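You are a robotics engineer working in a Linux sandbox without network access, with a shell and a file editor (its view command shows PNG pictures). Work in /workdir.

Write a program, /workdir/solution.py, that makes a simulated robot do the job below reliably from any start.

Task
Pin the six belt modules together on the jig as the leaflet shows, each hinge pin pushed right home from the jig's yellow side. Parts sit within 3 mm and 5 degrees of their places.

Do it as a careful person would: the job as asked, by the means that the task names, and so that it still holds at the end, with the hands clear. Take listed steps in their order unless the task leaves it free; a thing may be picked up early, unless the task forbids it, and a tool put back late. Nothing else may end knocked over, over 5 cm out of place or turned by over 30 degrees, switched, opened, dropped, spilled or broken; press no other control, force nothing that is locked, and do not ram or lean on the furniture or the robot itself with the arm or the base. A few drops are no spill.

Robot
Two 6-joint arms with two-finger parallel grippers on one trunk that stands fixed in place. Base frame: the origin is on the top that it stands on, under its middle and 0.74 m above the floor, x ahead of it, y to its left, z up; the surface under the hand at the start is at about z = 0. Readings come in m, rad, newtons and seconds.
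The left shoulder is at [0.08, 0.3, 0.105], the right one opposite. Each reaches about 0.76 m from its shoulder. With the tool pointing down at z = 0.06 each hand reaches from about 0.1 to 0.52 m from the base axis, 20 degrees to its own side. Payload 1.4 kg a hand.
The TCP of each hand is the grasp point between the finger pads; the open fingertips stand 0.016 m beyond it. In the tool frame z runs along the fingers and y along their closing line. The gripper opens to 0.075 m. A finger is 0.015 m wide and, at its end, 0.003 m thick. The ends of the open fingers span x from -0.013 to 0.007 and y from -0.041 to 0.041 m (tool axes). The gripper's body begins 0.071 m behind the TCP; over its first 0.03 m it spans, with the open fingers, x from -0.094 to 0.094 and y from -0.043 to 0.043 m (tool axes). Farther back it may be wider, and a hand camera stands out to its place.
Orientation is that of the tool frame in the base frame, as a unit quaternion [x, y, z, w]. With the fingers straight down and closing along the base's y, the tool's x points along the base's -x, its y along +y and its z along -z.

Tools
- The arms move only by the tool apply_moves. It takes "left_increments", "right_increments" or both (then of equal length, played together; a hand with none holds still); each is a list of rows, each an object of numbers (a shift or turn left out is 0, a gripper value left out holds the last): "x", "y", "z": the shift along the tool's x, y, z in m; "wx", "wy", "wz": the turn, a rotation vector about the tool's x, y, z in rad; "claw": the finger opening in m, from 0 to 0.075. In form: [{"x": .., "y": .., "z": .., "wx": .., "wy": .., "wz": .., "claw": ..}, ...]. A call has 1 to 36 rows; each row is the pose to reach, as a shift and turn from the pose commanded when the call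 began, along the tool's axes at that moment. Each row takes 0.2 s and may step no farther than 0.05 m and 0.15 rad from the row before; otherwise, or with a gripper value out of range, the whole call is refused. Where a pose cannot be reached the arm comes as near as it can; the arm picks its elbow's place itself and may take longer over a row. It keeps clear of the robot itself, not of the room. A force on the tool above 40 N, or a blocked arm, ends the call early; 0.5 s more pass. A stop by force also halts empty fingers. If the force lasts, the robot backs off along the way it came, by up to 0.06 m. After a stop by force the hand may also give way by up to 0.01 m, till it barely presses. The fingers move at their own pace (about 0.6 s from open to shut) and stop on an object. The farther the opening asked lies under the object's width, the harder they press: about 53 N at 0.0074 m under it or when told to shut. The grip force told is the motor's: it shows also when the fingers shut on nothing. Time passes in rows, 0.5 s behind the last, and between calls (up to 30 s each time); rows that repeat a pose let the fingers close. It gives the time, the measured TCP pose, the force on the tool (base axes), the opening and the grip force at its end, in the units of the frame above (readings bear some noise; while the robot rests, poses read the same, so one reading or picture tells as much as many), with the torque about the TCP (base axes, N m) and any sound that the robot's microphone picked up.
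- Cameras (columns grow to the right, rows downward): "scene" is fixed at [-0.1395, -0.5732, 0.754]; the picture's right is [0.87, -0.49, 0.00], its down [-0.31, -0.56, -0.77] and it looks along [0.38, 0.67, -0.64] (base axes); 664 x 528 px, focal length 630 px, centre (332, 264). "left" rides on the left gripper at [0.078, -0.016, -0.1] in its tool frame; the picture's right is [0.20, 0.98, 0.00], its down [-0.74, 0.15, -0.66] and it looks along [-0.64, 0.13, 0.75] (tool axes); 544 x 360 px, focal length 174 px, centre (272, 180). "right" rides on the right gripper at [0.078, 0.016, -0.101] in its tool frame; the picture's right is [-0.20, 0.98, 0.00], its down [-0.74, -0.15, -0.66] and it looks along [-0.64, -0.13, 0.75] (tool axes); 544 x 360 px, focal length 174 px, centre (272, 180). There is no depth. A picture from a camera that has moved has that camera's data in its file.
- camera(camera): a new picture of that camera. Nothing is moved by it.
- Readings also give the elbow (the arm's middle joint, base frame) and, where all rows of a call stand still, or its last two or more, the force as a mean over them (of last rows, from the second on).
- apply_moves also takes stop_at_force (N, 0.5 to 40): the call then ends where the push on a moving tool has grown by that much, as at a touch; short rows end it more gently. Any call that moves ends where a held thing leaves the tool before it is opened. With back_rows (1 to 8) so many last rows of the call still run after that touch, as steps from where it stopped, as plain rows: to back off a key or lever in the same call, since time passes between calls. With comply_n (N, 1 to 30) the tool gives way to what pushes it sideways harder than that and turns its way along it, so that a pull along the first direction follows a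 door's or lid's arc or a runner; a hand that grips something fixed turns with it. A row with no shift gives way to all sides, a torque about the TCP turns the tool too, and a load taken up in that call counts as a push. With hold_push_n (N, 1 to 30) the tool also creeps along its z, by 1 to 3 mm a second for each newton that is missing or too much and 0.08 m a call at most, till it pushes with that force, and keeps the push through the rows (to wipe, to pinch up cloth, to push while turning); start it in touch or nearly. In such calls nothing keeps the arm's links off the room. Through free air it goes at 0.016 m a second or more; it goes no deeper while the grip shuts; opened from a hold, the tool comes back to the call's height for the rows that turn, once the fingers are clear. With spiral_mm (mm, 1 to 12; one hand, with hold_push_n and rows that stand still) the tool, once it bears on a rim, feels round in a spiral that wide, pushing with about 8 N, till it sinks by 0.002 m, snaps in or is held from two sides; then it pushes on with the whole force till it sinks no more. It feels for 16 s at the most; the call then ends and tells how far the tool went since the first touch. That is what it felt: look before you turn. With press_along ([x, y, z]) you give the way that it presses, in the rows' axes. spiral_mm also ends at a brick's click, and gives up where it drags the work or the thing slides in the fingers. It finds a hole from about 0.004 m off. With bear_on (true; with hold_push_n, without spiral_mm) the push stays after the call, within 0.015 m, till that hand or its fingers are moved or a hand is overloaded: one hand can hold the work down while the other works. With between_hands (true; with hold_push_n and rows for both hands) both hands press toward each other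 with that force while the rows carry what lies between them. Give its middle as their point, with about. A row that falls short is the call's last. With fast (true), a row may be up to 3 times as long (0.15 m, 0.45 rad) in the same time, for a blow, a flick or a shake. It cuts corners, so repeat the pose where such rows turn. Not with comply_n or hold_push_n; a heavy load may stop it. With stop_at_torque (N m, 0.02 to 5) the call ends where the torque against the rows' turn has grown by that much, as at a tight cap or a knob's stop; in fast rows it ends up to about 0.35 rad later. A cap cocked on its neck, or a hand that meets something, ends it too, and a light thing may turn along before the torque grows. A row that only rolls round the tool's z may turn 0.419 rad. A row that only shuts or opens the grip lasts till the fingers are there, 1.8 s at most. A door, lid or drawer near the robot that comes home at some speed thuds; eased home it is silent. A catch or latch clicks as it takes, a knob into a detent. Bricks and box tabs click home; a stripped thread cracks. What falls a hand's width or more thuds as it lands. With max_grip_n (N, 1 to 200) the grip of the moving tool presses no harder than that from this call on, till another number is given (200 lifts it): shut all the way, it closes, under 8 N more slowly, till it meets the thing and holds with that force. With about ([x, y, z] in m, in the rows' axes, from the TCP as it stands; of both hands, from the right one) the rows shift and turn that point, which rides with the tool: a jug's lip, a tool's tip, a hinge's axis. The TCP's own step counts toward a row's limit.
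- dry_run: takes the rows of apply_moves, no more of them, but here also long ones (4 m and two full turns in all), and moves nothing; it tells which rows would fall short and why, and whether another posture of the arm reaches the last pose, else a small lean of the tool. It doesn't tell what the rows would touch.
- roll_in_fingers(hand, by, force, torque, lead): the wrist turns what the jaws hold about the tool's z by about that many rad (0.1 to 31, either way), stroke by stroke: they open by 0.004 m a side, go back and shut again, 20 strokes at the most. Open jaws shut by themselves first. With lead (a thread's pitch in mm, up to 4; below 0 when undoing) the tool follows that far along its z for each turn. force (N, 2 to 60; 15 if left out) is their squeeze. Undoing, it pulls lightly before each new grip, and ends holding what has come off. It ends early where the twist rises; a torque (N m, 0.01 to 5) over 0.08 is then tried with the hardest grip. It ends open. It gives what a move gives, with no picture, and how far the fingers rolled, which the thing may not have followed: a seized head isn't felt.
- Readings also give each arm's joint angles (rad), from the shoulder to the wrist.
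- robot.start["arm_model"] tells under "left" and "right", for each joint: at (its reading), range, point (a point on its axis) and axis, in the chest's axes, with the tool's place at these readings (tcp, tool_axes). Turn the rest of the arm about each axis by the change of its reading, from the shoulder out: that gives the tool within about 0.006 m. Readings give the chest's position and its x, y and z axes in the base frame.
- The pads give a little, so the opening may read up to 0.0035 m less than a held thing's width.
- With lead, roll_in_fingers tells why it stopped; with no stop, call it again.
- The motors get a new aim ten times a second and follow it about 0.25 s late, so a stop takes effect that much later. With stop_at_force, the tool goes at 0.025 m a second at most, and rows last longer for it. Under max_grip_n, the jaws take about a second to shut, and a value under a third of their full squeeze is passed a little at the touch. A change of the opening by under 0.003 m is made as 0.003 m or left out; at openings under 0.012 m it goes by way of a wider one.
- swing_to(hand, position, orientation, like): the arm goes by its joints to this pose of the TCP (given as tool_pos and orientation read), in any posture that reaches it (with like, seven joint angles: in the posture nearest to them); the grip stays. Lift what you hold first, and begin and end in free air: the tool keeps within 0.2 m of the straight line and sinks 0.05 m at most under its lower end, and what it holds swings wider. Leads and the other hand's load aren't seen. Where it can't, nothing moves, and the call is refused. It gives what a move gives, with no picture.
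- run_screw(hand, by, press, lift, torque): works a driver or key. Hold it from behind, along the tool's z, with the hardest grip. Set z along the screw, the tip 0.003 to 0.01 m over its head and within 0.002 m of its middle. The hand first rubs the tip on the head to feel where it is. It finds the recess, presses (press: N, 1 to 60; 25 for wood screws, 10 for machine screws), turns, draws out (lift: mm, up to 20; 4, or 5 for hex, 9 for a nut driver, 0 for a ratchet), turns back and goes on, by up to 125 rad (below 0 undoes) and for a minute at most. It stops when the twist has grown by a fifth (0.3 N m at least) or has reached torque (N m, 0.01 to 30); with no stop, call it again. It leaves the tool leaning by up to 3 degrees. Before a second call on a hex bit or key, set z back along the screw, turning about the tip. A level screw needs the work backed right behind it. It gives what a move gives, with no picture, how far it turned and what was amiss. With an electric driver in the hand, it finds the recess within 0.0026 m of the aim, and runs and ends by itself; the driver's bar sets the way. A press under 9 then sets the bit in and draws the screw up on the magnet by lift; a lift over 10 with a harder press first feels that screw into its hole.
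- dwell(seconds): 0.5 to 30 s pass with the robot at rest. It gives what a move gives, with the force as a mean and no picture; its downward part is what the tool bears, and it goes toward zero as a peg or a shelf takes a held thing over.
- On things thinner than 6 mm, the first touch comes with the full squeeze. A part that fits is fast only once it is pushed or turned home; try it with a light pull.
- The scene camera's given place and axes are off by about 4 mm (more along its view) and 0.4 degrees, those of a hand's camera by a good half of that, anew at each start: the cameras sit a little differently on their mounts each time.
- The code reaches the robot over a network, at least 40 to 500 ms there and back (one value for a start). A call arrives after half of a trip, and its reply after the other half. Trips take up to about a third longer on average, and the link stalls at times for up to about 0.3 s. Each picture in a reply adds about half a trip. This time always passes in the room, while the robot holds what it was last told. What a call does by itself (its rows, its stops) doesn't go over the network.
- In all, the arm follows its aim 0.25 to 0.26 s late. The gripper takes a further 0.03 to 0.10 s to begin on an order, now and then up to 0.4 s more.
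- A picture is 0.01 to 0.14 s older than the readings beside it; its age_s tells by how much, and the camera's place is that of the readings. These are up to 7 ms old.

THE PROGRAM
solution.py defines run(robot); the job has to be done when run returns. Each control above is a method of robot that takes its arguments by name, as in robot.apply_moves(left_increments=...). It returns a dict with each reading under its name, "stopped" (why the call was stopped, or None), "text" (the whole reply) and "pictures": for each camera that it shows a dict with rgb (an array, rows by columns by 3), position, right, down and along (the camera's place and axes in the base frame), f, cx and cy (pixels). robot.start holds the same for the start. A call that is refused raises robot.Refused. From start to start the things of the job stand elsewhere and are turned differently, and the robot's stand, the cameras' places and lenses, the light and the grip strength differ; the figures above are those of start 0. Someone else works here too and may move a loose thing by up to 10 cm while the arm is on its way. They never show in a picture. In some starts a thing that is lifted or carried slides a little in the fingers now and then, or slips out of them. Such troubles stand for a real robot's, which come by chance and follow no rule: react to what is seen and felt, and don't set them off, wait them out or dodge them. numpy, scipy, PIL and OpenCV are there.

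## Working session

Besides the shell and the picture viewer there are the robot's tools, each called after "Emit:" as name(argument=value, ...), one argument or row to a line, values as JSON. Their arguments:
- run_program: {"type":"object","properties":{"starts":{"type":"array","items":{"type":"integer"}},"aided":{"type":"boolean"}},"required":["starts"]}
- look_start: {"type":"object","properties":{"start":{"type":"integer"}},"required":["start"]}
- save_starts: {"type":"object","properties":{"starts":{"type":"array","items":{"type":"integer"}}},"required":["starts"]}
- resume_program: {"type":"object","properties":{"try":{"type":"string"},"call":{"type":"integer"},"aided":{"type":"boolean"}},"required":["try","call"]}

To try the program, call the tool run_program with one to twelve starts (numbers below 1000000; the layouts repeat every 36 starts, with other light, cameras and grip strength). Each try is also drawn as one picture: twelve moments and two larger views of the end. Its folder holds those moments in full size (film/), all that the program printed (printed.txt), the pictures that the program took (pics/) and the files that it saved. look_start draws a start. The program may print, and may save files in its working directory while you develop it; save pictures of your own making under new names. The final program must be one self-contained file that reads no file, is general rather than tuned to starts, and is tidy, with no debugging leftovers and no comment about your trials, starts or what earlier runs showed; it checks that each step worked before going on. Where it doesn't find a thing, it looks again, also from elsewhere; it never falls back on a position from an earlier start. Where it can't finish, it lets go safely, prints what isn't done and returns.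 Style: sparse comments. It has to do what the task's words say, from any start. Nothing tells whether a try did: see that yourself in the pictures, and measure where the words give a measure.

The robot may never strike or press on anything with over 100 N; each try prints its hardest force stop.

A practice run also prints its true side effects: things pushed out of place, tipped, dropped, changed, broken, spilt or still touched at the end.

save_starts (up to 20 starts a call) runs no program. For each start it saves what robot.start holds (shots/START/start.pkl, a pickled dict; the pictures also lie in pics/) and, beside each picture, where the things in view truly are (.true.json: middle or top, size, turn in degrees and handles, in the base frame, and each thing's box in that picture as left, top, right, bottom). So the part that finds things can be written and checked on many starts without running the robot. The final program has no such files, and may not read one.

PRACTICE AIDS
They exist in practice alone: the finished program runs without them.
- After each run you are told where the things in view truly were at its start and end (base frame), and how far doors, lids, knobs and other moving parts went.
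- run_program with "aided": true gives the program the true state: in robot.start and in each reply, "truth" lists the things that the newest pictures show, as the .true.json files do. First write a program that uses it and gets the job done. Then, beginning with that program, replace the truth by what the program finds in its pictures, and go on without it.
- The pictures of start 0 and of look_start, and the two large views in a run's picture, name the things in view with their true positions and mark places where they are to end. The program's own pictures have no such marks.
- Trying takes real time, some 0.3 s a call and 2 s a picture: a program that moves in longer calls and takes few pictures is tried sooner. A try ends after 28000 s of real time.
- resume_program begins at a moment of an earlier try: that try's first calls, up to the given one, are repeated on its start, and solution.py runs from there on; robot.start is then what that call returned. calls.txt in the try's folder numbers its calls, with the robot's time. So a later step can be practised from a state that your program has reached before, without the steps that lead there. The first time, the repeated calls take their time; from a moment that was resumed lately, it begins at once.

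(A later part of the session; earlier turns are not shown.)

View /workdir/tmp/a.png

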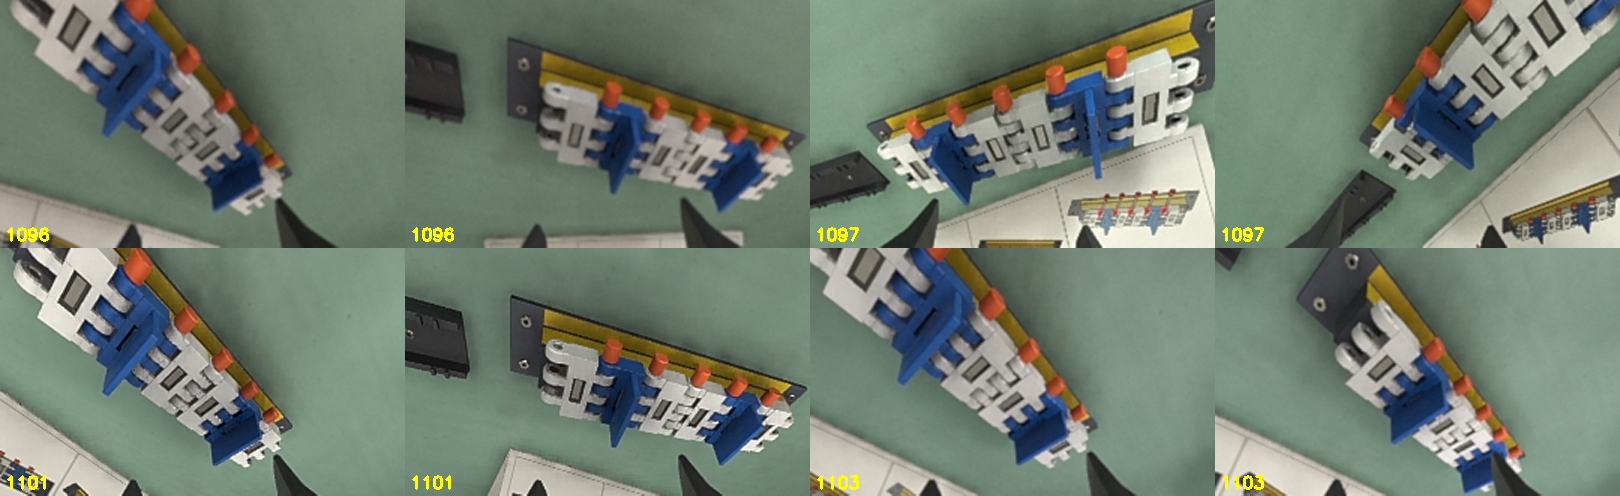

